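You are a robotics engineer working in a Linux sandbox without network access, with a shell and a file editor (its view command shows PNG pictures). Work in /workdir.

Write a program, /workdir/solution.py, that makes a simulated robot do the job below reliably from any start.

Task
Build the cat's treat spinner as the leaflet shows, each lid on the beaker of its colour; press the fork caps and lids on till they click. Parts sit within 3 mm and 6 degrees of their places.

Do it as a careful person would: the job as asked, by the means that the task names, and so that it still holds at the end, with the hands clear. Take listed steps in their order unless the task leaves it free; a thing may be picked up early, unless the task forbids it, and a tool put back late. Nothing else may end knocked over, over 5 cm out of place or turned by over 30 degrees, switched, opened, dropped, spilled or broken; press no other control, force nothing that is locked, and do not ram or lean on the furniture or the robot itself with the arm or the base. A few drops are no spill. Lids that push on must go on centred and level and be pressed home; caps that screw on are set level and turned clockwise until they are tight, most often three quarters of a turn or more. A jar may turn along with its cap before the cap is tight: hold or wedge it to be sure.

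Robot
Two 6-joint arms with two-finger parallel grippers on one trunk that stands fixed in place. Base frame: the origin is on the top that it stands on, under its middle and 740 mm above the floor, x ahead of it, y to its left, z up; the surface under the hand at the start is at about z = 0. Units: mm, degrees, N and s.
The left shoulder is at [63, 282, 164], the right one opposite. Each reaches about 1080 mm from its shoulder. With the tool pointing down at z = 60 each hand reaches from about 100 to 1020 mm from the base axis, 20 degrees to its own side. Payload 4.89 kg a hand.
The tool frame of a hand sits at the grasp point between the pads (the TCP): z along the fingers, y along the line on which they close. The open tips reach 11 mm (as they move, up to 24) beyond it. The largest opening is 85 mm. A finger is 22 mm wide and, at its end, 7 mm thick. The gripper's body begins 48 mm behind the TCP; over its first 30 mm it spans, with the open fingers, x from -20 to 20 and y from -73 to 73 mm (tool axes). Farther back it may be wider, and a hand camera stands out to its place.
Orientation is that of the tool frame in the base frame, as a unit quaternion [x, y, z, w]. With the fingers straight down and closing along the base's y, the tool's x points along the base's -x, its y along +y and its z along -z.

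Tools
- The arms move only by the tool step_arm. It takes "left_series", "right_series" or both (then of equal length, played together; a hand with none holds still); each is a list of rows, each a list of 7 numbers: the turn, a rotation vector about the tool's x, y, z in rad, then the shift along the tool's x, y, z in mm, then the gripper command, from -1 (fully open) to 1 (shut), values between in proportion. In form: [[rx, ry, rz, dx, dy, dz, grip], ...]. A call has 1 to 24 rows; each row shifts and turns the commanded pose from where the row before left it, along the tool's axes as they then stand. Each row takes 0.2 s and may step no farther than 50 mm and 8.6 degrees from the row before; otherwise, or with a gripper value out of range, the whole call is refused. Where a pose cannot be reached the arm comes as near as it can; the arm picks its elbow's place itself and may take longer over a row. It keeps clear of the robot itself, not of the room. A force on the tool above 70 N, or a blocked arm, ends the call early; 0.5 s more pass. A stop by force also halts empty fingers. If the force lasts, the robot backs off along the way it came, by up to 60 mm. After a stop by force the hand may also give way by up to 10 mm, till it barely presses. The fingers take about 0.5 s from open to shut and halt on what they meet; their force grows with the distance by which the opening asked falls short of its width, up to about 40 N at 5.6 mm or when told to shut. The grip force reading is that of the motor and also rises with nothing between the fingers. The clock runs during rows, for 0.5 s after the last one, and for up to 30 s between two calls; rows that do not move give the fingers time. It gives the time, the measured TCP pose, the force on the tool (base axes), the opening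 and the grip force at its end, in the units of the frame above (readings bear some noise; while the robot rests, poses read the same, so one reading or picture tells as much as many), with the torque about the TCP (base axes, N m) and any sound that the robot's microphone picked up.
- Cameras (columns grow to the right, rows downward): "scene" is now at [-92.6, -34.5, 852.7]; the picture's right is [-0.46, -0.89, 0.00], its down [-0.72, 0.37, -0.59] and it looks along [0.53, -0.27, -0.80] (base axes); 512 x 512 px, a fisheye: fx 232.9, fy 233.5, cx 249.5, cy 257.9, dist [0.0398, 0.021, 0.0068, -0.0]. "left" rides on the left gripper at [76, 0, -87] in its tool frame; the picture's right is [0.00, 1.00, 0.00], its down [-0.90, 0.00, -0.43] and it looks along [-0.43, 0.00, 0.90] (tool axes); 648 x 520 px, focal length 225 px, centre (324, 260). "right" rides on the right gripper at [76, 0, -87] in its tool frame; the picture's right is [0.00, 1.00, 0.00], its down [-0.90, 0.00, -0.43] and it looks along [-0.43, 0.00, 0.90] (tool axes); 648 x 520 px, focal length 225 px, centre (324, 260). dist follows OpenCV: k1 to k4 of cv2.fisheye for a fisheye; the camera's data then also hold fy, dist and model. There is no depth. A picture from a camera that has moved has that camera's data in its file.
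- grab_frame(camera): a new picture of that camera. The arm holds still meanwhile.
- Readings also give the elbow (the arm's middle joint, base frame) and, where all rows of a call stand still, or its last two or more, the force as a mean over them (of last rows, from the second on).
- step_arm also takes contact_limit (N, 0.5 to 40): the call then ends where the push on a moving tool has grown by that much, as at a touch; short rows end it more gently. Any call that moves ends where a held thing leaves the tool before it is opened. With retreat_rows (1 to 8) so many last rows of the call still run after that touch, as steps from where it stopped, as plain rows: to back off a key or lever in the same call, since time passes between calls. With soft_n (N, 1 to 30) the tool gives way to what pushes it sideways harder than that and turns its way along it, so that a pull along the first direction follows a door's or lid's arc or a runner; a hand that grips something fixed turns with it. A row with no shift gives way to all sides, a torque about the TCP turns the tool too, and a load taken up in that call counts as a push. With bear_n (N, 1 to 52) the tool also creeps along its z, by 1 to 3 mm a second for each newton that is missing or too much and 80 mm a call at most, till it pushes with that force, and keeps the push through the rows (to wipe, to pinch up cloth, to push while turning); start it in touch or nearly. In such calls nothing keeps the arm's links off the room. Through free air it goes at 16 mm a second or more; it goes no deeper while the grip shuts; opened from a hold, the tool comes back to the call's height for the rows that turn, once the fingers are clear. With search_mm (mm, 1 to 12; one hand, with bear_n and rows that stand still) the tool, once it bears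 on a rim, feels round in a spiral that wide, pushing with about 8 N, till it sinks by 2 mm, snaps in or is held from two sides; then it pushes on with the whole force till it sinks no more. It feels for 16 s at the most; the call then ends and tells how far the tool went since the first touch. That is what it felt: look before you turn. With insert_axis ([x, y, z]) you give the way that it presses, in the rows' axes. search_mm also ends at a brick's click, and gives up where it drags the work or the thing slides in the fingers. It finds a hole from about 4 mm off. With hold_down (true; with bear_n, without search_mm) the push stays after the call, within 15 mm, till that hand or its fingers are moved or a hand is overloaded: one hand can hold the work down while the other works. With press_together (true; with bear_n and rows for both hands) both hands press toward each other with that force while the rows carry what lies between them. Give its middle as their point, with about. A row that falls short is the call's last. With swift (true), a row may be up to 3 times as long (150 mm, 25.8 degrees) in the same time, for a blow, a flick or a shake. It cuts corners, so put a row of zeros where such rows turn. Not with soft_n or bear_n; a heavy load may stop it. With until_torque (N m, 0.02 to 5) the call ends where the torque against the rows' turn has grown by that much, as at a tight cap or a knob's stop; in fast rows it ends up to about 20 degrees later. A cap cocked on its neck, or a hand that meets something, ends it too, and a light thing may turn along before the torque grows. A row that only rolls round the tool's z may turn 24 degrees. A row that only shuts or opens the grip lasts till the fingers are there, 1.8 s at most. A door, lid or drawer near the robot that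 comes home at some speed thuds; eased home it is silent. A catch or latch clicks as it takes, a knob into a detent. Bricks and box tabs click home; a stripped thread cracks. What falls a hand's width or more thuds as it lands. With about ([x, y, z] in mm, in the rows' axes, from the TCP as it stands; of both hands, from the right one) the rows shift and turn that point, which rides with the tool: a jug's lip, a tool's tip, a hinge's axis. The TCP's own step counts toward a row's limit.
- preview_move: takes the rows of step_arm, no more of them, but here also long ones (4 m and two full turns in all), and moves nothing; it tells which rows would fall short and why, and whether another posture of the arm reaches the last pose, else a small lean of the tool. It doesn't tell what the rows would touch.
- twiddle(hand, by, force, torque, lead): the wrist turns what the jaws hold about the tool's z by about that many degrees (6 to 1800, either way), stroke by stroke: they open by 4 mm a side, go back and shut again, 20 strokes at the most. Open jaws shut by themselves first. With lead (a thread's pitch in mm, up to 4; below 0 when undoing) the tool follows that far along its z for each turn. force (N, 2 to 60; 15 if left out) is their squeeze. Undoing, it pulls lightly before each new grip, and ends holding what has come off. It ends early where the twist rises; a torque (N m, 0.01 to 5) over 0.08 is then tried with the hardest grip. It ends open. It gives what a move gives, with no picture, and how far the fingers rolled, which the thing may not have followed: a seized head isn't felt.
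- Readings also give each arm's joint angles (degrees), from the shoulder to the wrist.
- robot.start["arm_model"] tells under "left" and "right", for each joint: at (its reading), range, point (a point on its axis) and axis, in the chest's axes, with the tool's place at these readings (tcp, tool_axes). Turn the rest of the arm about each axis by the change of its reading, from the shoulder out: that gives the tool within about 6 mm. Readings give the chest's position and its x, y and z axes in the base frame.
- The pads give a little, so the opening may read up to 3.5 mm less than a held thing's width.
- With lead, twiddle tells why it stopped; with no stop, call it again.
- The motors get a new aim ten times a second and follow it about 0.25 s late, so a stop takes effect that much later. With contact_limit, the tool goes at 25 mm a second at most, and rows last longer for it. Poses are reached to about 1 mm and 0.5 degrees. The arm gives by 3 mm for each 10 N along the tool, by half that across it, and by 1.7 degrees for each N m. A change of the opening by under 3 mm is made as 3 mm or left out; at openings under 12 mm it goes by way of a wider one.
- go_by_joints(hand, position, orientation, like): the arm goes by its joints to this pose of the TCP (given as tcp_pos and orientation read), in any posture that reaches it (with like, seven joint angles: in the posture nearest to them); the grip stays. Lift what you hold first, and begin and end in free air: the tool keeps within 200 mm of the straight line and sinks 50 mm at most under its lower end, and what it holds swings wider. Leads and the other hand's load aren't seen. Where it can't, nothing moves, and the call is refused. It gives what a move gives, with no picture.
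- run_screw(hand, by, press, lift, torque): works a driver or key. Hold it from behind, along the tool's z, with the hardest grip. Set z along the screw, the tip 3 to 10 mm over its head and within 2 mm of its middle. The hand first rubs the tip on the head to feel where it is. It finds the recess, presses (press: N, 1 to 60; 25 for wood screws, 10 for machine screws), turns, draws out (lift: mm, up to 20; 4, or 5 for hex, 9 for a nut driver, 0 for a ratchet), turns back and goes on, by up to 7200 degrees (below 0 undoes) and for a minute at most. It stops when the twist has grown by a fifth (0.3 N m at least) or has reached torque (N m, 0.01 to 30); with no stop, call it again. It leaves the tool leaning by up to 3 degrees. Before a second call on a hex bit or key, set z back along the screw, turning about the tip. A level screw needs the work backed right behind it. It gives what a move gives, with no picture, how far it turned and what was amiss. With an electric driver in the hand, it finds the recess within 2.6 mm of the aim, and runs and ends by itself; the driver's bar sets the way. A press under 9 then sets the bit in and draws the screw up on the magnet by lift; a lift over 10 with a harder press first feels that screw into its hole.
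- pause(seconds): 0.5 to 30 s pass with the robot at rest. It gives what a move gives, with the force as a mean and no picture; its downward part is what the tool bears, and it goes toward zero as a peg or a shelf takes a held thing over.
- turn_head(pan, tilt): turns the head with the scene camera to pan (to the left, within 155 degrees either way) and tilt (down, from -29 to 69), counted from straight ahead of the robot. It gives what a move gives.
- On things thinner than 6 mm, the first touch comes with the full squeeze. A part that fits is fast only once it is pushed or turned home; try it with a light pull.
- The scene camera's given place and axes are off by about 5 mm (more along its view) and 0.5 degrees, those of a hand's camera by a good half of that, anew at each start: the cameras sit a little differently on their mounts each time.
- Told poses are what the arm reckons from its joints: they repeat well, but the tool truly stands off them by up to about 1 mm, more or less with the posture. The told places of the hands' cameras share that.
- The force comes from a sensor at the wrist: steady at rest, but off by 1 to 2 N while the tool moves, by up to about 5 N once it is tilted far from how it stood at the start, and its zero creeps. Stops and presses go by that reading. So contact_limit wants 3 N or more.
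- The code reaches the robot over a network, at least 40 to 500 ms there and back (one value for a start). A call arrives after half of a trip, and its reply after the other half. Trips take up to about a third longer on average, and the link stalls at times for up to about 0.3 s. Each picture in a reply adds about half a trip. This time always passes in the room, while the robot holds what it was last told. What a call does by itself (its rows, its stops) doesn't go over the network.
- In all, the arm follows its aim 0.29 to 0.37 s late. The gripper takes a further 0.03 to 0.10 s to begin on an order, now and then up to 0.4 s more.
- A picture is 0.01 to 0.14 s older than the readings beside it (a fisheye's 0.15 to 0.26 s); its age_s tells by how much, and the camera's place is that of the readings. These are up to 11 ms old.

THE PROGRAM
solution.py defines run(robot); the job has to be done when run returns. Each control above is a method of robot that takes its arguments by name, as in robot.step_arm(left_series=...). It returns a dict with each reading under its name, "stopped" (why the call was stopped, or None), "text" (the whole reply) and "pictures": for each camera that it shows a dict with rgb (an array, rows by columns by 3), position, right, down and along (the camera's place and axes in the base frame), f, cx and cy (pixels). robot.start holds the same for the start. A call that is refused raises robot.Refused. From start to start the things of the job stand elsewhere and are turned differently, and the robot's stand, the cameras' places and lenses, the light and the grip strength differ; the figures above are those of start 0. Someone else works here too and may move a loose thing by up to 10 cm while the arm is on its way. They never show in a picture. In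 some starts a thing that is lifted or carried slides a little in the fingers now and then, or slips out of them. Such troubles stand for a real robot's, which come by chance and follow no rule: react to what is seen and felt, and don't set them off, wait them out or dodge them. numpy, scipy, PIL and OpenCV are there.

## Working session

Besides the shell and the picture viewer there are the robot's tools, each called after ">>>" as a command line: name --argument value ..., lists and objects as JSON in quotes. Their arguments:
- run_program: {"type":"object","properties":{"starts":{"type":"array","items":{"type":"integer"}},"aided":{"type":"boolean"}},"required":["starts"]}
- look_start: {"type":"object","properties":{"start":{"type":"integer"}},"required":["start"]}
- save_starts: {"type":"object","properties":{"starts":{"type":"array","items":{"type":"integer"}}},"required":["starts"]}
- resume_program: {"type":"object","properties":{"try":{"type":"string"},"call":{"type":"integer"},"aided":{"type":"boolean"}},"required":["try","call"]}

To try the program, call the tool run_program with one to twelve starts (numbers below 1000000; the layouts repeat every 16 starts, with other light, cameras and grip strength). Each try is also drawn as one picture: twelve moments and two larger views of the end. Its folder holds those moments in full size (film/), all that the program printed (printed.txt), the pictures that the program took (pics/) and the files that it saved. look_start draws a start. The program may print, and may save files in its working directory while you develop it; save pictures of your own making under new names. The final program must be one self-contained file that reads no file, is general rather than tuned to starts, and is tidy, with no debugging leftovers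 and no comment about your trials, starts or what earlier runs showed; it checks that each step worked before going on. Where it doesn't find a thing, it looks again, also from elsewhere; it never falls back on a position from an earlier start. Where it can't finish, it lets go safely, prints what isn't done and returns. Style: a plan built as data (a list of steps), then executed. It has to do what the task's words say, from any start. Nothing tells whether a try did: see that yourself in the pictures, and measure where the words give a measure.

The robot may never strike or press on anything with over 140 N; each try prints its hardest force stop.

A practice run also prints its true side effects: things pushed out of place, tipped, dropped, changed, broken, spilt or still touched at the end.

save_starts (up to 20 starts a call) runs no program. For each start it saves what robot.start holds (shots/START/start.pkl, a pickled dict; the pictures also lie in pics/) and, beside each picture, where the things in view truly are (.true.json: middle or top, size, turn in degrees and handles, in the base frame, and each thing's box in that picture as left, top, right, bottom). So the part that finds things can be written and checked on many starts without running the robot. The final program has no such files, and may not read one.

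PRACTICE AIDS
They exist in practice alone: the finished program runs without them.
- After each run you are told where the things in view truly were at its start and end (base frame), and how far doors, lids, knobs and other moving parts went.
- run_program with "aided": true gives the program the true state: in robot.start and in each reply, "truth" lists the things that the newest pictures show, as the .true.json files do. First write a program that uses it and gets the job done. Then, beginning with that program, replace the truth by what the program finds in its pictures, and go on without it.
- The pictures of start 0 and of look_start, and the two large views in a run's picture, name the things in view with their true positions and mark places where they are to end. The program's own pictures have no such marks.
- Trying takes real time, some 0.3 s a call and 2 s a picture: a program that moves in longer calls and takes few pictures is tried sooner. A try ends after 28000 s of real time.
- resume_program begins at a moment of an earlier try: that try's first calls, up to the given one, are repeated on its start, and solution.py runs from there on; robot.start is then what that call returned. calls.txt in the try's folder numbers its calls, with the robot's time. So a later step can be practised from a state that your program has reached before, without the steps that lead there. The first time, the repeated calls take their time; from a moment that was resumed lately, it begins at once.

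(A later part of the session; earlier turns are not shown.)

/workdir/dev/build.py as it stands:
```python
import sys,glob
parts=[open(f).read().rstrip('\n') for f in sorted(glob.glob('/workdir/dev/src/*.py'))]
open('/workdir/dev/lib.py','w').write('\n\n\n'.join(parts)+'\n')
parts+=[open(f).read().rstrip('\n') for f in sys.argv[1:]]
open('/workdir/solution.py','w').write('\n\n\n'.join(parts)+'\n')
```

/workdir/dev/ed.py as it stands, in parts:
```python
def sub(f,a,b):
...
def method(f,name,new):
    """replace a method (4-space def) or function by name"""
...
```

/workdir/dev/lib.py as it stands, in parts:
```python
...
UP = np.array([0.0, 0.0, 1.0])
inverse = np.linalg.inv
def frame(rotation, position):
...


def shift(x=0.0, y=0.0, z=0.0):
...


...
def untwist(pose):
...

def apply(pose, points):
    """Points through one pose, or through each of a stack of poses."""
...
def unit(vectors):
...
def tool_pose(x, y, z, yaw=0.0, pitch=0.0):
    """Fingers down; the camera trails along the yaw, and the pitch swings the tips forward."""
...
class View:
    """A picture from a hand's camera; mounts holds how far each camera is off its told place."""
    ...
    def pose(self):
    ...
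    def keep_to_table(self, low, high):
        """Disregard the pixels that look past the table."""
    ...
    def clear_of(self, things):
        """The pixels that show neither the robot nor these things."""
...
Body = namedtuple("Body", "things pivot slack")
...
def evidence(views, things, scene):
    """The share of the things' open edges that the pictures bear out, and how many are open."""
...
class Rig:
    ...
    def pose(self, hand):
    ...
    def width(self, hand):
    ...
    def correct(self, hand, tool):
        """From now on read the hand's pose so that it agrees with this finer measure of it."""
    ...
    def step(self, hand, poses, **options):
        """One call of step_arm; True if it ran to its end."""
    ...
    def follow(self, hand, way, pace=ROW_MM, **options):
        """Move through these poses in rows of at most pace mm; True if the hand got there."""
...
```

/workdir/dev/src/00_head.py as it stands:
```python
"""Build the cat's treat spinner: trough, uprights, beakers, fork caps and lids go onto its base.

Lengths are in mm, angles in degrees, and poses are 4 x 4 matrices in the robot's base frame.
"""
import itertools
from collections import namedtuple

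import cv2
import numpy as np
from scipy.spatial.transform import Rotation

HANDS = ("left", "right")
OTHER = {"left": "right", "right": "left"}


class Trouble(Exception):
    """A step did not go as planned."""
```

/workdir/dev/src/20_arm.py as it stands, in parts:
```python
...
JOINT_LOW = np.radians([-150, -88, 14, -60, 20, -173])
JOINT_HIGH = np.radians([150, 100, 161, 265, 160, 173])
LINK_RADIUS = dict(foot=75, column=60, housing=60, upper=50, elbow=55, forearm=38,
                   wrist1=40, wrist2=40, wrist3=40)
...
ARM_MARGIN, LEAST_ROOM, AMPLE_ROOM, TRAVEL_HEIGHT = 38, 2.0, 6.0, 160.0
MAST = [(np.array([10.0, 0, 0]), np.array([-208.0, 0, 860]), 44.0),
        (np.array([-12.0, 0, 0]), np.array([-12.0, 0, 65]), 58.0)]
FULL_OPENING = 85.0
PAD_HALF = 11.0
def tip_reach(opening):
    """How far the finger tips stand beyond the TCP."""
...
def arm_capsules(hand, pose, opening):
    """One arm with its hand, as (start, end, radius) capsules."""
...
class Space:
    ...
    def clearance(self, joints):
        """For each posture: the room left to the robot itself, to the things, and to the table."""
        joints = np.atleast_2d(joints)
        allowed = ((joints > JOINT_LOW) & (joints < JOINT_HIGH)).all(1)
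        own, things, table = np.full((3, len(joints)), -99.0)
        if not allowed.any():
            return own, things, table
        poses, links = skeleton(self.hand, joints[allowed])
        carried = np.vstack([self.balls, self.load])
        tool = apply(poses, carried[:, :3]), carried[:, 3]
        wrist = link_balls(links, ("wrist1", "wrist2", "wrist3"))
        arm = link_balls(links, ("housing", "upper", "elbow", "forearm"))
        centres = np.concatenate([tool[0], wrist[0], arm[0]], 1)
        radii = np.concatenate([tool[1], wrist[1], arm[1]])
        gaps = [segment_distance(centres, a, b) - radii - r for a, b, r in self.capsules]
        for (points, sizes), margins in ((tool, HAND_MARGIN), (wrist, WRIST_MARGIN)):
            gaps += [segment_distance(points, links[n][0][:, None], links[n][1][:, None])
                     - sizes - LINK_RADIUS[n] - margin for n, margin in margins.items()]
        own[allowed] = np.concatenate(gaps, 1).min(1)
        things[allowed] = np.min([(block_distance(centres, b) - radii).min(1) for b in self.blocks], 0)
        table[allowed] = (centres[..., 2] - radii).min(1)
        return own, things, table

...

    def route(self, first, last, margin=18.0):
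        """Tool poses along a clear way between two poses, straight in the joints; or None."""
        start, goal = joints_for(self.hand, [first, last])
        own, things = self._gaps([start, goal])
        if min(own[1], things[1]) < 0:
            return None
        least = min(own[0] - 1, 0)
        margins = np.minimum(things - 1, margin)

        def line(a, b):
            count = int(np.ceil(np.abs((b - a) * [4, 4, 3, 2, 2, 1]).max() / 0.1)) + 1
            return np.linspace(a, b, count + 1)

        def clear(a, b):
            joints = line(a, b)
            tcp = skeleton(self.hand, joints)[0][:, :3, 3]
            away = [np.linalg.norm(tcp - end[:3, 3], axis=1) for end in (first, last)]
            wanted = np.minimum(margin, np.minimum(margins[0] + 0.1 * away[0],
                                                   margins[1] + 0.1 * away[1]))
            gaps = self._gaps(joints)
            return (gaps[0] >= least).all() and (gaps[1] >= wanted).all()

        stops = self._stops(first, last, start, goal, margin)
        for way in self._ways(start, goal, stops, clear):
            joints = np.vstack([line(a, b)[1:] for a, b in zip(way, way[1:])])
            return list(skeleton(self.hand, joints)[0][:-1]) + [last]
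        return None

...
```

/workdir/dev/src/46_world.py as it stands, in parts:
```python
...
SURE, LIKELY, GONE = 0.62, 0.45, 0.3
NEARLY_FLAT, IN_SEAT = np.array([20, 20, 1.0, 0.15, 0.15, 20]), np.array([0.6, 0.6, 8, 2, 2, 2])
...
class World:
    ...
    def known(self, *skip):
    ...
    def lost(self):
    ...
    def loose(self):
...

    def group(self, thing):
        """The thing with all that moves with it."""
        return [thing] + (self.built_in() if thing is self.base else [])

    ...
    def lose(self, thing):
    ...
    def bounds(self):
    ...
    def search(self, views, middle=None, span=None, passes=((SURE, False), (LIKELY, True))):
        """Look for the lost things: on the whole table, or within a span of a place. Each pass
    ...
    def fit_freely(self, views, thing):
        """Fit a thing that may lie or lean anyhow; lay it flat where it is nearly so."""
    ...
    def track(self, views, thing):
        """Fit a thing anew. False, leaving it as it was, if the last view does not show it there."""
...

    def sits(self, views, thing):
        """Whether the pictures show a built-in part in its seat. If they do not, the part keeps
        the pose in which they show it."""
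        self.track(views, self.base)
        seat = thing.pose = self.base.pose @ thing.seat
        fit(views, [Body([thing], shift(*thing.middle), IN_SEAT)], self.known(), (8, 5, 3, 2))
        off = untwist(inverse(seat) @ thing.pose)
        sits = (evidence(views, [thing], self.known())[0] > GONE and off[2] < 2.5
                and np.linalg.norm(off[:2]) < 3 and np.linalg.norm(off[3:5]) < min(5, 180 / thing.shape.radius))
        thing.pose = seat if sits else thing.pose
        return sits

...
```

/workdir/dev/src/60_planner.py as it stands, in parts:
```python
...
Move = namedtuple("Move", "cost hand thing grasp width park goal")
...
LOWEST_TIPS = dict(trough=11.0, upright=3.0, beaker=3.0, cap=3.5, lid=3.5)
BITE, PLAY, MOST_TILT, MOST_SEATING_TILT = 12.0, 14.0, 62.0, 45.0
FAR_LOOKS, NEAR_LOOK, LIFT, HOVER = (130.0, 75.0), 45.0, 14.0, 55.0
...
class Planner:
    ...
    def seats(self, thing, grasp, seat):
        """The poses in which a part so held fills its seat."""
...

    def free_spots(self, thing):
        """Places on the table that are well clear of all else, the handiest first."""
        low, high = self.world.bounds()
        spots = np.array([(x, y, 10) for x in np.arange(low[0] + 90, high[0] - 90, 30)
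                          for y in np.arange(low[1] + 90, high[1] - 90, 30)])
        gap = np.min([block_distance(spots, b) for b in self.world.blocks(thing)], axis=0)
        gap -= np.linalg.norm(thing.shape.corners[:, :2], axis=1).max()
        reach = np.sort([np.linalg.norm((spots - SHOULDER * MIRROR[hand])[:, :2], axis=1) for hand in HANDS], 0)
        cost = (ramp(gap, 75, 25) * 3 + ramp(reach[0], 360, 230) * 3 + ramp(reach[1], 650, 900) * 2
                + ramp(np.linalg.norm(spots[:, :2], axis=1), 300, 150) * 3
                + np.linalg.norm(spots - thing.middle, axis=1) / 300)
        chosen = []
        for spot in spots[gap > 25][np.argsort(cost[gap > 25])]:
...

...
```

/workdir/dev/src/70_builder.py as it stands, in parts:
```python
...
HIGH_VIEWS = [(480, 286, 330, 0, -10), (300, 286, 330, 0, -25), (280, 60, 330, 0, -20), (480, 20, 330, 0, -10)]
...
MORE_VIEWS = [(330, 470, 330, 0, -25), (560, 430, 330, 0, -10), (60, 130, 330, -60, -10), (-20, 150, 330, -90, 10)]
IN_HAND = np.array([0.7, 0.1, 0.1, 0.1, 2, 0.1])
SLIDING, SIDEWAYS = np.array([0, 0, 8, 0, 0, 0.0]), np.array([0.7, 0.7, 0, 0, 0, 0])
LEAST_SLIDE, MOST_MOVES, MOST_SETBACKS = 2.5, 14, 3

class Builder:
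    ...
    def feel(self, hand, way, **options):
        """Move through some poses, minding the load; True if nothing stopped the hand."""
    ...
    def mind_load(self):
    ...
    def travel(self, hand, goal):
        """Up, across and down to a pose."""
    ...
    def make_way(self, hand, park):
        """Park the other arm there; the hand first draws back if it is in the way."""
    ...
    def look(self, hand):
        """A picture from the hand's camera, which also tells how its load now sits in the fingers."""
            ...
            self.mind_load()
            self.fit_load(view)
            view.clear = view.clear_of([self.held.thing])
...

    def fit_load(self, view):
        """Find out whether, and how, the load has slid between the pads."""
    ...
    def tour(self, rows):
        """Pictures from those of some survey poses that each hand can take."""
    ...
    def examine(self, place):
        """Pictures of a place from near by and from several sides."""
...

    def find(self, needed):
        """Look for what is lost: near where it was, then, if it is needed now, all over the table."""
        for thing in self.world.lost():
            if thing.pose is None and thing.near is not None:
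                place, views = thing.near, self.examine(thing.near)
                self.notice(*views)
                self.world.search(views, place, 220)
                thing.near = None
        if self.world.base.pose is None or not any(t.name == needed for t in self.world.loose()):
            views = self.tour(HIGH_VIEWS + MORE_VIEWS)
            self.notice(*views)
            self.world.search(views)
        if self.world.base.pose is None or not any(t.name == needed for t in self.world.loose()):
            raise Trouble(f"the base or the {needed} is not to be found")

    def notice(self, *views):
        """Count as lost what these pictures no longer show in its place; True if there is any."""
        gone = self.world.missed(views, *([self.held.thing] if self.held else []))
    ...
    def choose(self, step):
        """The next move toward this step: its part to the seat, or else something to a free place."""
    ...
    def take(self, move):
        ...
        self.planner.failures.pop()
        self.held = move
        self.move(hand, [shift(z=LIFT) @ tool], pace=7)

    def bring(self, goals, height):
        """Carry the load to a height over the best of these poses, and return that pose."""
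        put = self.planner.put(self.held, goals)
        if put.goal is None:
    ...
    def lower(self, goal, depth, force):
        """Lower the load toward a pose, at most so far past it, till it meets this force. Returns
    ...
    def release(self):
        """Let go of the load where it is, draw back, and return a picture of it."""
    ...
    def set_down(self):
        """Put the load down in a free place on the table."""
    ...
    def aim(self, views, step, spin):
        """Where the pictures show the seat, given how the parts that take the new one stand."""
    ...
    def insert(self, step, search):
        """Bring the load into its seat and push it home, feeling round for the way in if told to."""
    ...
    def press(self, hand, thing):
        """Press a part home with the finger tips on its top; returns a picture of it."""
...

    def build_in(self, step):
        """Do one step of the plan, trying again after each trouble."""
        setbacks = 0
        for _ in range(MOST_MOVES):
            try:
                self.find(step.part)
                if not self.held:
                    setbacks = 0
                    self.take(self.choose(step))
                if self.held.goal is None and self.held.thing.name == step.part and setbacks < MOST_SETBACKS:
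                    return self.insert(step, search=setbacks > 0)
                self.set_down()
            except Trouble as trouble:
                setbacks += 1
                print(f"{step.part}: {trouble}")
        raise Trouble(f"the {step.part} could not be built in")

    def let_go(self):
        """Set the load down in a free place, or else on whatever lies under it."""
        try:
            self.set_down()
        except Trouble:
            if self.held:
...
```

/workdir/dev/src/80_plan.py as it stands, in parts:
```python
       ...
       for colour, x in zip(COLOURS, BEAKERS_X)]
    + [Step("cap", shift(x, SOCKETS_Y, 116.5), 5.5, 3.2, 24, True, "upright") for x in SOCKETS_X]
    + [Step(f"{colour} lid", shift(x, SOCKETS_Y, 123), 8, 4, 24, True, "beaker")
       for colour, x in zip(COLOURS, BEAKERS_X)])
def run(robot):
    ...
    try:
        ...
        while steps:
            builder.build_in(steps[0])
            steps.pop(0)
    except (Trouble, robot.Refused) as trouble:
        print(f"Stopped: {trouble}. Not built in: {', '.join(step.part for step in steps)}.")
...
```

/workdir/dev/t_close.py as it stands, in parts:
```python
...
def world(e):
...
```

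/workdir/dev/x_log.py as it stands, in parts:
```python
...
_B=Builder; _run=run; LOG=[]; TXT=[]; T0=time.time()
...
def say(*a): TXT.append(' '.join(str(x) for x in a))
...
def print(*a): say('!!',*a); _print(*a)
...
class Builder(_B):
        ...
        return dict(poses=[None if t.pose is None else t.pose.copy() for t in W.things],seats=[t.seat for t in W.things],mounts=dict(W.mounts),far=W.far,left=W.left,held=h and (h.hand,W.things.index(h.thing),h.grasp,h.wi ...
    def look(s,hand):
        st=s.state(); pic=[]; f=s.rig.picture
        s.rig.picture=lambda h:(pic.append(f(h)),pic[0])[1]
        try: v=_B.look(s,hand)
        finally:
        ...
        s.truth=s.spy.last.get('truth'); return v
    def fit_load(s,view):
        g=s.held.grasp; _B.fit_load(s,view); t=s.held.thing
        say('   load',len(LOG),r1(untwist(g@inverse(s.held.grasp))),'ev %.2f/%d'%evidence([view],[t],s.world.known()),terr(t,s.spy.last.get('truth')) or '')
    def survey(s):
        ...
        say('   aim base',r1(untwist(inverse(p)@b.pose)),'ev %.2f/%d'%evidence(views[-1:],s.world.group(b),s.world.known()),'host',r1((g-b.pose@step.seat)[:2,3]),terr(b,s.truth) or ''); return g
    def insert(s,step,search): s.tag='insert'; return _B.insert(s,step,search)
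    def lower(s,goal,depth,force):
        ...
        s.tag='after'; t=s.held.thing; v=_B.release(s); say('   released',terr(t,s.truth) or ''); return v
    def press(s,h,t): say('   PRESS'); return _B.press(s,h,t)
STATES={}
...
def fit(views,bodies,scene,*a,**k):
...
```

```bash
cd /workdir; python3 - <<'E'
import sys; sys.path.insert(0,'dev')
from ed import *
A='20_arm.py'
sub(A,"allowed = ((joints > JOINT_LOW) & (joints < JOINT_HIGH)).all(1)","""allowed = ((joints > JOINT_LOW) & (joints < JOINT_HIGH)).all(1)
        allowed &= joints[:, 0] + 0.75 * joints[:, 1] < ACROSS_TRUNK""")
sub(A,"LINK_RADIUS = dict(","ACROSS_TRUNK = np.radians(115)\nLINK_RADIUS = dict(")
sub(A,'''    def route(self, first, last, margin=18.0):
        """Tool poses along a clear way between two poses, straight in the joints; or None."""
''','''    def route(self, first, last):
        """Tool poses along a clear way between two poses, straight in the joints; or None."""
        return next(filter(None, (self._route(first, last, margin) for margin in WAY_MARGINS)), None)

    def _route(self, first, last, margin):
''')
sub(A,"MAST = [","WAY_MARGINS = (18.0, 7.0)\nMAST = [")
B='70_builder.py'
sub(B,"""IN_HAND = np.array([0.7, 0.1, 0.1, 0.1, 2, 0.1])
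SLIDING, SIDEWAYS = np.array([0, 0, 8, 0, 0, 0.0]), np.array([0.7, 0.7, 0, 0, 0, 0])
LEAST_SLIDE, MOST_MOVES, MOST_SETBACKS = 2.5, 14, 3""","""JUST_TAKEN, IN_HAND = np.array([2, 0.4, 0, 0, 0, 0.1]), np.array([0.12, 0.12, 2, 0.05, 0.3, 0.05])
SLIDING, SIDEWAYS = np.array([0, 0, 8, 0, 0, 0.0]), np.array([0.7, 0.7, 0, 0, 0, 0])
MOST_MOVES, MOST_SETBACKS, MOST_TOURS = 14, 3, 3""")
method(B,'look','''    def look(self, hand, resting=None):
        """A picture from the hand's camera, which also tells how its load sits in the fingers.
        A load that is not lifted yet comes with the pose in which it rested."""
        picture = self.rig.picture(hand)
        capsules = MAST + [capsule for h in HANDS for capsule in
                           arm_capsules(h, self.rig.pose(h), self.rig.width(h))[:9 if h == hand else None]]
        view = View(picture, hand, self.world.mounts, self.rig.width(hand), capsules)
        self.rig.correct(hand, view.tool)
        if self.held and self.held.hand == hand:
            self.mind_load()
            self.fit_load(view, resting)
            view.clear = view.clear_of([self.held.thing])
        if self.world.measured:
            view.keep_to_table(*self.world.bounds())
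        return view
''')
method(B,'fit_load','''    def fit_load(self, view, resting):
        """Measure where the pads have taken the load, or how far it has slid between them since."""
        thing, scene = self.held.thing, self.world.known()
        across = unit(np.cross(view.tool[:3, 1], UP))
        pads = frame(np.c_[across, np.cross(UP, across), UP],
                     apply(view.tool, (0, 0, tip_reach(self.held.width) - BITE / 2)))
        if resting is not None:
            thing.pose = shift(z=(resting - thing.pose)[2, 3]) @ thing.pose
            stages = [(JUST_TAKEN + (0, 0, 0, 0, 0, 2 * (thing.kind == "beaker")), (5, 3, 2, 2))]
        else:
            stages = [(SLIDING, (14, 7, 4)), (IN_HAND, (3, 2))]
        before, merit = thing.pose, evidence([view], [thing], scene)[0]
        for slack, reaches in stages:
            fit([view], [Body([thing], pads, slack)], scene, reaches)
        if evidence([view], [thing], scene)[0] < max(merit - 0.05, GONE):
            thing.pose = before
        self.held = self.held._replace(grasp=inverse(thing.pose) @ view.tool)
''')
sub(B,'''        self.held = move
        self.move(hand, [shift(z=LIFT) @ tool], pace=7)
''','''        self.held = move
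        self.look(hand, resting=tool @ inverse(move.grasp))
        if not self.feel(hand, [shift(z=LIFT) @ tool], pace=5, contact_limit=10):
            self.release()
            raise Trouble(f"the {thing.name} is held fast")
''')
method(B,'find','''    def find(self, needed):
        """Look for what is lost: near where it was, then, if it is needed now, all over the table."""
        for thing in self.world.lost():
            if thing.pose is None and thing.near is not None:
                place, thing.near = thing.near, None
                views = self.examine(place)
                self.notice(*views)
                self.world.search(views, place, 220)
        for lift in (0, -50, 50):
            if self.world.base.pose is not None and any(t.name == needed for t in self.world.loose()):
                return
            views = self.tour([(x, y, z + lift, yaw + lift, pitch) for x, y, z, yaw, pitch in HIGH_VIEWS + MORE_VIEWS])
            self.notice(*views)
            self.world.search(views)
        if self.world.base.pose is None or not any(t.name == needed for t in self.world.loose()):
            raise Impasse(f"the {'base' if self.world.base.pose is None else needed} is not to be found")
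''')
sub(B,"MOST_MOVES, MOST_SETBACKS, MOST_TOURS = 14, 3, 3","MOST_MOVES, MOST_SETBACKS = 14, 3")
method(B,'insert','''    def insert(self, step):
        """Bring the load into its seat, push it home and let go of it."""
        hand, thing = self.held.hand, self.held.thing
        goal = self.bring(self.planner.seats(thing, self.held.grasp, step.seat), step.entry + HOVER)
        spin, views = inverse(self.world.base.pose @ step.seat) @ goal, []
        for gap in (7, 3):
            views.append(self.look(hand))
            goal = self.aim(views, step, spin)
            self.move(hand, [shift(z=step.entry + gap) @ goal @ self.held.grasp], pace=15)
        self.rig.clicks = 0
        left = self.lower(goal, 5, 6)
        if step.push and left < step.entry - 3 * (not step.clicks) and not self.rig.clicks:
            left = self.lower(goal, 3 + 0.3 * step.push, step.push)
        if left > step.play and not self.rig.clicks:
            way_down = (-UP @ self.rig.pose(hand)[:3, :3]).tolist()
            self.rig.step(hand, [self.rig.asked[hand]] * 3, bear_n=max(step.push, 10), search_mm=4,
                          insert_axis=way_down)
            self.feel(hand, [self.rig.pose(hand)])
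            left = (thing.pose - goal)[2, 3]
        if left > step.play and not self.rig.clicks:
            self.feel(hand, [shift(z=step.entry + 15 - left) @ self.rig.pose(hand)], pace=5, contact_limit=10)
            raise Trouble(f"the {thing.name} stuck {left:.0f} mm above its seat")
        view = self.release()
        thing.pose, thing.seat = goal, step.seat
        if not (step.clicks and self.rig.clicks):
            self.check(thing, view)

    def check(self, thing, view):
        """Make sure that a part sits in its seat; if it does not, it counts as loose again."""
        if self.world.sits([view], thing):
            return
        views = self.examine(thing.middle)
        if not self.world.sits(views, thing):
            thing.seat = None
            self.world.fit_freely(views, thing)
            if evidence(views, [thing], self.world.known())[0] < LIKELY:
                self.world.lose(thing)
            raise Trouble(f"the {thing.name} does not sit in its place")
''')
method(B,'press','''    def press(self, thing):
        """Press a part in its seat with the finger tips on its top, till it clicks."""
        move = self.planner.press(thing)
        if move is None:
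            raise Trouble(f"no hand can press the {thing.name}")
        hand, tool = move.hand, move.goal @ move.grasp
        self.planner.failures.append((hand, tool))
        self.make_way(hand, move.park)
        self.rig.opening[hand] = move.width
        self.travel(hand, shift(z=25) @ tool)
        self.move(hand, [shift(z=8) @ tool], pace=8)
        for force in (25, 40):
            if not self.rig.clicks:
                self.rig.follow(hand, [shift(z=-4 - 0.3 * force) @ tool], pace=1.6, contact_limit=force)
        self.move(hand, [shift(z=25) @ tool], pace=12)
        if not self.rig.clicks:
            self.rig.opening[hand] = FULL_OPENING
            self.move(hand, [shift(z=60) @ tool], pace=15)
            self.check(thing, self.look(hand))
            raise Trouble(f"the {thing.name} did not click")
        self.planner.failures.pop()
''')
method(B,'build_in','''    def build_in(self, step):
        """Do one step of the plan, trying again after each trouble."""
        setbacks = 0
        for _ in range(MOST_MOVES):
            try:
                if not self.world.part_in(step.seat):
                    self.find(step.part)
                    if not self.held:
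                        setbacks = 0
                        self.take(self.choose(step))
                    if self.held.goal is not None or self.held.thing.name != step.part or setbacks >= MOST_SETBACKS:
                        self.set_down()
                        continue
                    self.insert(step)
                if step.clicks and not self.rig.clicks:
                    self.press(self.world.part_in(step.seat))
                return
            except Trouble as trouble:
                setbacks += 1
                print(f"{step.part}: {trouble}")
        raise Impasse(f"the {step.part} could not be built in")
''')
sub('00_head.py','''    """A step did not go as planned."""''','''    """A step did not go as planned, but may be tried again."""


class Impasse(Exception):
    """The job cannot go on."""''')
sub('80_plan.py','except (Trouble, robot.Refused)','except (Trouble, Impasse, robot.Refused)')
W='46_world.py'
sub(W,'''    def group(self, thing):''','''    def part_in(self, seat):
        return next((t for t in self.things if t.seat is seat), None)

    def group(self, thing):''')
method(W,'sits','''    def sits(self, views, thing):
        """Whether the pictures show a built-in part in its seat."""
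        self.track(views, self.base)
        seat = thing.pose = self.base.pose @ thing.seat
        fit(views, [Body([thing], shift(*thing.middle), IN_SEAT)], self.known(), (8, 5, 3, 2))
        off, merit = untwist(inverse(seat) @ thing.pose), evidence(views, [thing], self.known())[0]
        thing.pose = seat
        return (merit > GONE and off[2] < 4 and np.linalg.norm(off[:2]) < 3
                and np.linalg.norm(off[3:5]) < min(6, 180 / thing.shape.radius))
''')
P='60_planner.py'
sub(P,'''    def free_spots(self, thing):''','''    def press(self, thing):
        """The best way to set the finger tips on top of a built-in part, as a move; or None."""
        opening, top, moves = PRESS_OPENING[thing.kind], thing.shape.corners[:, 2].max(), []
        for hand, tilt in itertools.product(HANDS, (0, -15, 15, -30, 30)):
            tool = tool_pose(0, 0, top, 0, tilt) @ shift(-PAD_HALF * np.sign(tilt), 0, -tip_reach(opening))
            move = Move(0, hand, thing, tool, opening, None, None)
            put = self.put(move, self.seats(thing, tool, thing.seat))
            cost = put.cost + abs(tilt) / 4 + (hand != self.busy)
            moves += [move._replace(cost=cost, park=put.park, goal=put.goal)] if np.isfinite(cost) else []
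        return min(moves, key=lambda move: move.cost, default=None)

    def free_spots(self, thing):''')
sub(P,"BITE, PLAY,","PRESS_OPENING = dict(cap=12.0, lid=30.0)\nBITE, PLAY,")
sub('80_plan.py','5.5, 3.2, 24','5.5, 2.8, 24'); sub('80_plan.py','8, 4, 24','8, 3.5, 24')
s=open('dev/x_log.py').read()
s=s.replace("def look(s,hand):","def look(s,hand,**k):").replace("_B.look(s,hand)","_B.look(s,hand,**k)")
s=s.replace("def fit_load(s,view):","def fit_load(s,view,r):").replace("_B.fit_load(s,view)","_B.fit_load(s,view,r)").replace("say('   load',","say('   load' if r is None else '   ref ',")
s=s.replace("def insert(s,step,search): s.tag='insert'; return _B.insert(s,step,search)","def insert(s,step): s.tag='insert'; return _B.insert(s,step)")
s=s.replace("def press(s,h,t): say('   PRESS'); return _B.press(s,h,t)","def press(s,t): say('   PRESS'); return _B.press(s,t)")
open('dev/x_log.py','w').write(s)
E
python3 dev/build.py dev/x_log.py; sed -n '/def insert/,/def check/p' dev/src/70_builder.py | head -5; python3 -c "import sys; sys.path.insert(0,'.'); import solution"
```

```text
    def insert(self, step):
        """Bring the load into its seat, push it home and let go of it."""
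        hand, thing = self.held.hand, self.held.thing
        goal = self.bring(self.planner.seats(thing, self.held.grasp, step.seat), step.entry + HOVER)
        spin, views = inverse(self.world.base.pose @ step.seat) @ goal, []
```

```bash
cd /workdir; python3 - <<'E'
import sys; sys.path.insert(0,'dev')
from ed import *
sub('70_builder.py',"left < step.entry - 3 * (not step.clicks) and","left < step.entry - 1 and")
E
python3 dev/build.py dev/x_log.py
```

```text
(no output)
```

>>> run_program --starts '[0,1,3,15]' --aided true

```text
start 0: the program ran to its end; ended at 796 s after 430 calls; force stops 0; side effects: none; picture: runs/020_start0/film.png
truly, at the start (base frame, mm): spinner base middle [291.0, -66.0, 14.0], turned -89.0 degrees; treat trough middle [119.0, 198.0, 11.0], turned -25.0 degrees; upright middle [418.0, 67.0, 57.0], turned 41.0 degrees; upright middle [138.0, 38.0, 57.0], turned 168.0 degrees; upright middle [288.0, 281.0, 57.0], turned -159.0 degrees; upright middle [412.0, 353.0, 57.0], turned -90.0 degrees; red beaker middle [479.0, -146.0, 40.0], turned -104.0 degrees; yellow beaker middle [410.0, -460.0, 40.0], turned -51.0 degrees; blue beaker middle [345.0, -327.0, 40.0], turned -115.0 degrees; fork cap middle [448.0, 203.0, 9.0], turned -128.0 degrees; fork cap middle [354.0, 194.0, 9.0], turned 160.0 degrees; fork cap middle [645.0, 190.0, 9.0], turned -85.0 degrees; fork cap middle [313.0, 334.0, 9.0], turned 164.0 degrees; red lid middle [440.0, -269.0, 8.0], turned 72.0 degrees; leaflet middle [644.0, -100.0, 133.0], turned -90.0 degrees
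truly, at the end (base frame, mm): spinner base middle [291.0, -66.0, 14.0], turned -89.0 degrees; treat trough middle [245.0, -68.0, 31.0], turned -89.0 degrees; upright middle [322.0, -109.0, 66.0], turned -89.0 degrees; upright middle [320.0, -22.0, 66.0], turned 91.0 degrees; upright middle [318.0, 63.0, 66.0], turned 91.0 degrees; upright middle [324.0, -195.0, 66.0], turned 91.0 degrees; red beaker middle [319.0, 20.0, 91.0], turned -89.0 degrees; yellow beaker middle [321.0, -67.0, 91.0], turned 92.0 degrees; blue beaker middle [323.0, -152.0, 91.0], turned -89.0 degrees; fork cap middle [318.0, 63.0, 125.0], turned -89.0 degrees; fork cap middle [320.0, -22.0, 125.0], turned -89.0 degrees; fork cap middle [324.0, -195.0, 125.0], turned -89.0 degrees; fork cap middle [322.0, -109.0, 125.0], turned -89.0 degrees; red lid middle [319.0, 20.0, 131.0], turned 28.0 degrees; yellow lid middle [321.0, -67.0, 131.0], turned 95.0 degrees; blue lid middle [323.0, -152.0, 131.0], turned -7.0 degrees
yellow lid: things are not as they were round the yellow lid
yellow lid: things are not as they were round the yellow lid
blue lid: the left arm has no way to [ 218. -389.  153.]
blue lid: the left arm has no way to [ 218. -389.  153.]
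blue lid: the left arm has no way to [ 218. -389.  153.]
blue lid: the left arm has no way to [ 218. -389.  153.]
blue lid: the left arm has no way to [ 218. -389.  153.]
blue lid: the left arm has no way to [ 253. -386.  151.]

start 1: the program ran to its end; ended at 160 s after 61 calls; force stops 0; side effects: none; picture: runs/020_start1/film.png
truly, at the start (base frame, mm): spinner base middle [302.0, -45.0, 14.0], turned -92.0 degrees; treat trough middle [280.0, 287.0, 11.0], turned -90.0 degrees; upright middle [412.0, 195.0, 57.0], turned -175.0 degrees; upright middle [147.0, 185.0, 15.0], turned -151.0 degrees; upright middle [212.0, 233.0, 21.0], turned 180.0 degrees; upright middle [463.0, -7.0, 57.0], turned 34.0 degrees; red beaker middle [429.0, -278.0, 40.0], turned -3.0 degrees; yellow beaker middle [455.0, -150.0, 40.0], turned -69.0 degrees; blue beaker middle [324.0, -391.0, 40.0], turned 166.0 degrees; fork cap middle [125.0, 27.0, 9.0], turned -94.0 degrees; fork cap middle [406.0, 392.0, 9.0], turned -69.0 degrees; fork cap middle [376.0, 274.0, 9.0], turned -119.0 degrees; fork cap middle [503.0, 58.0, 9.0], turned 8.0 degrees; red lid middle [334.0, -305.0, 8.0], turned 163.0 degrees; yellow lid middle [87.0, -184.0, 8.0], turned -18.0 degrees; blue lid middle [453.0, -374.0, 8.0], turned -133.0 degrees
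truly, at the end (base frame, mm): spinner base middle [302.0, -45.0, 14.0], turned -92.0 degrees; treat trough middle [280.0, 287.0, 11.0], turned -90.0 degrees; upright middle [412.0, 195.0, 57.0], turned -175.0 degrees; upright middle [147.0, 185.0, 15.0], turned -151.0 degrees; upright middle [212.0, 233.0, 21.0], turned 180.0 degrees; upright middle [463.0, -7.0, 57.0], turned 34.0 degrees; red beaker middle [429.0, -278.0, 40.0], turned -3.0 degrees; yellow beaker middle [455.0, -150.0, 40.0], turned -69.0 degrees; blue beaker middle [324.0, -391.0, 40.0], turned 166.0 degrees; fork cap middle [125.0, 27.0, 9.0], turned -94.0 degrees; fork cap middle [406.0, 392.0, 9.0], turned -69.0 degrees; fork cap middle [376.0, 274.0, 9.0], turned -119.0 degrees; fork cap middle [503.0, 58.0, 9.0], turned 8.0 degrees; red lid middle [334.0, -305.0, 8.0], turned 163.0 degrees; yellow lid middle [87.0, -184.0, 8.0], turned -18.0 degrees; blue lid middle [453.0, -374.0, 8.0], turned -133.0 degrees
trough: no grasp fits the trough
trough: no grasp fits the trough
trough: no grasp fits the trough
trough: no grasp fits the trough
trough: no grasp fits the trough
trough: no grasp fits the trough
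trough: no grasp fits the trough
trough: no grasp fits the trough
trough: no grasp fits the trough
trough: no grasp fits the trough
trough: no grasp fits the trough
trough: no grasp fits the trough
trough: no grasp fits the trough
trough: no grasp fits the trough
Stopped: the trough could not be built in. Not built in: trough, upright, upright, upright, upright, red beaker, yellow beaker, blue beaker, cap, cap, cap, cap, red lid, yellow lid, blue lid.

start 3: the program ran to its end; ended at 744 s after 481 calls; force stops 0; side effects: none; picture: runs/020_start3/film.png
truly, at the start (base frame, mm): spinner base middle [310.0, -45.0, 14.0], turned -178.0 degrees; treat trough middle [416.0, 145.0, 11.0], turned 179.0 degrees; upright middle [283.0, 285.0, 57.0], turned 20.0 degrees; upright middle [513.0, 422.0, 57.0], turned 79.0 degrees; upright middle [201.0, 320.0, 57.0], turned -175.0 degrees; upright middle [279.0, 467.0, 57.0], turned -158.0 degrees; red beaker middle [346.0, -272.0, 40.0], turned -68.0 degrees; yellow beaker middle [494.0, -490.0, 40.0], turned -37.0 degrees; blue beaker middle [156.0, -227.0, 40.0], turned -43.0 degrees; fork cap middle [275.0, 173.0, 9.0], turned 163.0 degrees; fork cap middle [464.0, 346.0, 9.0], turned 66.0 degrees; fork cap middle [403.0, 247.0, 9.0], turned -172.0 degrees; fork cap middle [455.0, 458.0, 9.0], turned 67.0 degrees; red lid middle [393.0, -574.0, 8.0], turned -98.0 degrees; yellow lid middle [250.0, -231.0, 8.0], turned 7.0 degrees; blue lid middle [231.0, -445.0, 8.0], turned 53.0 degrees
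truly, at the end (base frame, mm): spinner base middle [310.0, -45.0, 14.0], turned -178.0 degrees; treat trough middle [309.0, 1.0, 31.0], turned 2.0 degrees; upright middle [440.0, -71.0, 66.0], turned 2.0 degrees; upright middle [354.0, -74.0, 66.0], turned -179.0 degrees; upright middle [267.0, -76.0, 66.0], turned 2.0 degrees; upright middle [182.0, -79.0, 66.0], turned 2.0 degrees; red beaker middle [397.0, -73.0, 91.0], turned 2.0 degrees; yellow beaker middle [310.0, -74.0, 91.0], turned 2.0 degrees; blue beaker middle [225.0, -78.0, 91.0], turned 2.0 degrees; fork cap middle [440.0, -71.0, 125.0], turned -178.0 degrees; fork cap middle [354.0, -74.0, 125.0], turned 2.0 degrees; fork cap middle [267.0, -76.0, 125.0], turned -178.0 degrees; fork cap middle [182.0, -79.0, 125.0], turned 1.0 degrees; red lid middle [397.0, -73.0, 131.0], turned -45.0 degrees; yellow lid middle [310.0, -74.0, 131.0], turned -6.0 degrees; blue lid middle [225.0, -78.0, 131.0], turned 50.0 degrees
trough: the trough is not in the fingers
upright: things are not as they were round the upright
red beaker: the red beaker is not in the fingers
blue lid: the left arm has no way to [ 262. -424.  151.]
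blue lid: the left arm has no way to [228. -77. 211.]
blue lid: the left arm has no way to [224. -77. 211.]
blue lid: the left arm has no way to [228. -77. 211.]

start 15: the program ran to its end; ended at 562 s after 308 calls; force stops 0; side effects: none; picture: runs/020_start15/film.png
truly, at the start (base frame, mm): spinner base middle [65.0, -155.0, 14.0], turned 178.0 degrees; treat trough middle [372.0, 310.0, 11.0], turned -149.0 degrees; upright middle [311.0, -171.0, 57.0], turned 63.0 degrees; upright middle [429.0, 95.0, 57.0], turned 177.0 degrees; upright middle [344.0, 177.0, 57.0], turned 158.0 degrees; upright middle [162.0, 207.0, 57.0], turned 75.0 degrees; red beaker middle [337.0, -457.0, 40.0], turned -9.0 degrees; yellow beaker middle [167.0, -318.0, 40.0], turned -19.0 degrees; blue beaker middle [160.0, -663.0, 40.0], turned 110.0 degrees; fork cap middle [36.0, 173.0, 9.0], turned -6.0 degrees; fork cap middle [127.0, 15.0, 9.0], turned -111.0 degrees; fork cap middle [309.0, -111.0, 9.0], turned -79.0 degrees; fork cap middle [344.0, -55.0, 9.0], turned 21.0 degrees; red lid middle [-64.0, -359.0, 8.0], turned 30.0 degrees; yellow lid middle [269.0, -553.0, 8.0], turned 41.0 degrees; blue lid middle [12.0, -668.0, 8.0], turned 114.0 degrees
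truly, at the end (base frame, mm): spinner base middle [65.0, -155.0, 14.0], turned 178.0 degrees; treat trough middle [67.0, -109.0, 31.0], turned 178.0 degrees; upright middle [192.0, -190.0, 66.0], turned -2.0 degrees; upright middle [21.0, -183.0, 66.0], turned -2.0 degrees; upright middle [107.0, -186.0, 66.0], turned 178.0 degrees; upright middle [-65.0, -179.0, 66.0], turned -3.0 degrees; red beaker middle [149.0, -188.0, 91.0], turned 178.0 degrees; yellow beaker middle [64.0, -184.0, 91.0], turned -2.0 degrees; blue beaker middle [160.0, -663.0, 40.0], turned 110.0 degrees; fork cap middle [36.0, 173.0, 9.0], turned -6.0 degrees; fork cap middle [127.0, 15.0, 9.0], turned -111.0 degrees; fork cap middle [309.0, -111.0, 9.0], turned -79.0 degrees; fork cap middle [344.0, -55.0, 9.0], turned 21.0 degrees; red lid middle [-64.0, -359.0, 8.0], turned 30.0 degrees; yellow lid middle [269.0, -553.0, 8.0], turned 41.0 degrees; blue lid middle [12.0, -668.0, 8.0], turned 114.0 degrees
upright: things are not as they were round the upright
red beaker: things are not as they were round the red beaker
yellow beaker: the yellow beaker stuck 19 mm above its seat
yellow beaker: the yellow beaker stuck 19 mm above its seat
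yellow beaker: the yellow beaker stuck 12 mm above its seat
blue beaker: the right arm has no way to [ 158. -666.  209.]
blue beaker: the right arm has no way to [ 158. -666.  209.]
blue beaker: the right arm has no way to [ 169. -700.  204.]
blue beaker: the right arm has no way to [ 169. -700.  204.]
blue beaker: the right arm has no way to [ 180. -732.  190.]
blue beaker: the right arm has no way to [ 189. -759.  168.]
blue beaker: the right arm has no way to [ 180. -732.  190.]
blue beaker: the right arm has no way to [ 158. -666.  209.]
blue beaker: the right arm has no way to [ 158. -666.  209.]
blue beaker: the right arm has no way to [ 169. -700.  204.]
blue beaker: the right arm has no way to [ 169. -700.  204.]
blue beaker: the right arm has no way to [ 189. -759.  168.]
blue beaker: the right arm has no way to [ 180. -732.  190.]
blue beaker: the right arm has no way to [ 189. -759.  168.]
Stopped: the blue beaker could not be built in. Not built in: blue beaker, cap, cap, cap, cap, red lid, yellow lid, blue lid.
While drawing back: the right arm has no way to [ 420. -286.  400.]
```

```bash
cd /workdir; for s in 0 1 3 15; do tail -1 runs/020_start$s/trace.txt; done; head -4 runs/020_start1/trace.txt | cut -c1-300; grep -v "^    \." runs/020_start15/trace.txt | cut -c1-200 | awk '/STEP red beaker/{p=1} p' | head -64
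```

```text
END t=865 calls 430 pics 116 simtime 795.4
END t=191 calls 61 pics 26 simtime 160.1
END t=908 calls 481 pics 128 simtime 743.9
END t=815 calls 308 pics 86 simtime 561.3
survey 22 t=162 778.0 646.0 {'left': [3.9, 2.0, 0.2, 0.2, -0.3, 0.0], 'right': [1.7, -1.7, -10.2, -0.1, 0.2, 0.0]} lost ['upright', 'upright']
   []
STEP trough call 52 pic 22 t=162
 examine [147.3, 186.7, 15.0] pic 22 call 52
STEP red beaker call 166 pic 49 t=345
 take red beaker [336.2, -459.7, 40.0] right cost 0.2 tilt 0/0 park (25, 360, 400) 
!! red beaker: things are not as they were round the red beaker
 examine [165.6, -319.6, 40.0] pic 50 call 168
 take red beaker [336.2, -458.9, 40.0] right cost 0.7 tilt 0/0 park (25, 360, 400) 
   ref  56 [0.1, 0.3, 0.4, -0.0, 0.0, 0.0] ev 0.79/103 ([-1.8, -1.1, -0.0], -0.3, 0.1, 0)
   took: moved [-1.2, 1.8] w 49.9
   load 57 [-0.2, 0.0, 0.2, -0.0, 0.2, 0.0] ev 0.78/101 ([0.9, -1.3, 0.4], -0.6, 0.6, 0)
   aim base [-0.3, 0.6, 0.3, -0.1, 0.0, -0.2] ev 0.90/254 host [-0.0, -0.0] ([-0.4, -1.0, 0.7], -0.7, 0.1, 0)
   load 58 [-0.2, 0.0, 0.0, 0.0, 0.2, 0.0] ev 0.73/92 ([0.4, -1.8, 0.2], -0.0, 0.7, 1)
   aim base [0.0, -0.1, -0.0, 0.0, 0.0, 0.1] ev 0.83/195 host [-0.0, -0.0] ([-0.5, -1.0, 0.7], -0.6, 0.1, 0)
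   lower 6 -> [0.9, 0.1, -0.9] clicks 0
   released ([-0.2, -1.8, 0.4], 0.1, 0.3, 0)
   sits red beaker [-0.5, -0.2, 0.1, -0.2, 0.4, -0.2] ev 0.66/112
STEP yellow beaker call 198 pic 60 t=429
 take yellow beaker [176.6, -330.8, 40.0] right cost 4.8 tilt 44/45 park (25, 360, 400) relay [290.0, 76.0, 0.0]
   ref  62 [0.4, 0.6, -0.4, -0.0, -0.0, -1.4] ev 0.81/77 ([-0.5, -1.8, -0.0], -0.2, 0.1, 0)
   took: moved [2.9, 1.0] w 49.9
   load 63 [-0.0, 0.0, 1.3, 0.0, -0.0, 0.0] ev 0.87/77 ([-0.5, -0.9, 0.8], -0.8, 0.1, 0)
   lower 4 -> [-0.6, 0.2, 1.0] clicks 0
   released ([-0.5, -0.8, 1.0], -0.1, 0.1, 0)
 take yellow beaker [289.9, 76.2, 40.0] right cost 0.9 tilt 0/0 park (0, 360, 400) 
   ref  67 [-0.5, 0.3, -0.3, -0.0, 0.0, 0.0] ev 0.71/104 ([0.2, -1.5, -0.0], 0.0, 0.1, 0)
   took: moved [0.2, -0.0] w 49.9
   load 68 [-0.0, 0.0, 1.0, -0.0, 0.0, 0.0] ev 0.48/101 ([0.1, -1.4, 0.7], 8.2, 0.1, 0)
   aim base [-0.3, 0.2, 0.1, -0.0, -0.0, 0.1] ev 0.82/279 host [-0.1, 0.1] ([-0.1, -0.9, 0.4], -0.5, 0.0, 0)
   load 69 [-0.0, 0.0, -0.0, -0.0, 0.0, 0.0] ev 0.50/91 ([0.5, -0.9, 0.9], 8.2, 0.2, 0)
   aim base [0.0, -0.0, -0.1, 0.0, -0.0, -0.0] ev 0.76/277 host [-0.0, 0.1] ([-0.2, -0.9, 0.3], -0.5, 0.0, 0)
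   lower 6 -> [0.9, -0.1, 19.2] clicks 0
!! yellow beaker: the yellow beaker stuck 19 mm above its seat
   load 70 [-0.1, 0.0, 0.0, -0.0, 0.1, 0.0] ev 0.48/101 ([-0.6, -1.3, 0.7], 9.4, 0.4, 0)
   aim base [-0.0, 0.1, 0.3, -0.0, 0.0, -0.0] ev 0.84/279 host [-0.1, -0.0] ([-0.2, -0.9, 0.6], -0.6, 0.1, 0)
   load 71 [-0.1, 0.0, -0.1, -0.0, 0.1, 0.0] ev 0.49/89 ([0.1, -1.3, 0.7], 9.4, 0.5, 0)
   aim base [0.2, -0.0, -0.3, 0.0, -0.0, 0.1] ev 0.78/278 host [-0.2, -0.1] ([-0.4, -0.9, 0.3], -0.5, 0.0, 0)
   lower 6 -> [-0.2, 0.3, 18.6] clicks 0
!! yellow beaker: the yellow beaker stuck 19 mm above its seat
   load 72 [-0.1, 0.0, 0.1, 0.0, 0.1, 0.0] ev 0.47/99 ([-0.0, -0.8, 1.2], 9.4, 0.2, 0)
   aim base [-0.1, 0.4, 0.0, -0.1, 0.0, -0.2] ev 0.85/277 host [-0.2, -0.1] ([-0.3, -1.3, 0.3], -0.7, 0.1, 0)
   load 73 [-0.2, 0.0, -0.1, 0.0, 0.2, 0.0] ev 0.50/88 ([-0.1, -0.9, 1.5], 9.4, 0.2, 0)
   aim base [-0.0, -0.2, 0.1, 0.0, -0.0, 0.1] ev 0.75/279 host [-0.3, -0.2] ([-0.3, -1.1, 0.5], -0.6, 0.1, 0)
   lower 6 -> [-0.0, 0.4, 19.0] clicks 0
    * 265 [('bear_n', 10), ('search_mm', 4)] stopped in row 3 (right hand): it sank and bears again, or is held from two sides; the commanded pose is now the measured one  F [0.6, 0.9, 1.2] w 48.8 
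!! yellow beaker: the yellow beaker stuck 12 mm above its seat
   load 74 [0.0, -0.0, 0.0, -0.0, -0.0, -0.0] ev 0.20/97 ([3.1, 1.8, 0.2], 13.2, 0.3, 10)
   lower 4 -> [0.2, -0.9, 3.6] clicks 0
   released ([7.2, 7.4, 3.6], 13.2, 0.4, 0)
 examine [290.0, 76.0, 40.0] pic 76 call 277
 take yellow beaker [283.1, 66.8, 40.0] right cost 0.2 tilt 0/0 park (0, 360, 400) 
   ref  82 [-0.9, -0.2, 0.1, -0.0, 0.0, -0.2] ev 0.77/100 ([1.0, -0.4, -0.0], 0.2, 0.2, 0)
   took: moved [0.6, -0.6] w 49.9
   load 83 [0.1, -0.0, 0.4, -0.0, -0.1, 0.0] ev 0.62/100 ([0.7, -0.7, 1.1], 0.5, 0.3, 0)
   aim base [-0.1, -0.2, -0.1, 0.1, -0.0, 0.1] ev 0.84/278 host [0.0, -0.0] ([-0.1, -1.0, 0.3], -0.5, 0.0, 0)
   load 84 [0.1, -0.1, -0.1, 0.0, -0.1, 0.0] ev 0.63/91 ([-0.1, -1.2, 0.5], 0.5, 0.4, 0)
   aim base [0.2, -0.1, -0.2, -0.0, -0.0, 0.0] ev 0.76/281 host [0.0, -0.1] ([-0.2, -0.9, 0.1], -0.5, 0.1, 0)
   lower 6 -> [0.5, 0.9, -0.3] clicks 0
   released ([0.2, -1.2, 0.3], -0.5, 0.3, 0)
   sits yellow beaker [-0.5, -0.3, 0.4, 0.1, 0.4, 0.0] ev 0.67/116
STEP blue beaker call 308 pic 86 t=664
 take blue beaker [158.2, -665.8, 40.0] right cost 0.4 tilt 0/0 park (0, 360, 400) 
!! blue beaker: the right arm has no way to [ 158. -666.  209.]
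 take blue beaker [158.2, -665.8, 40.0] right cost 0.8 tilt 0/0 park (0, 360, 400) 
!! blue beaker: the right arm has no way to [ 158. -666.  209.]
 take blue beaker [158.2, -665.8, 40.0] right cost 1.2 tilt 14/14 park (0, 360, 400) 
!! blue beaker: the right arm has no way to [ 169. -700.  204.]
```

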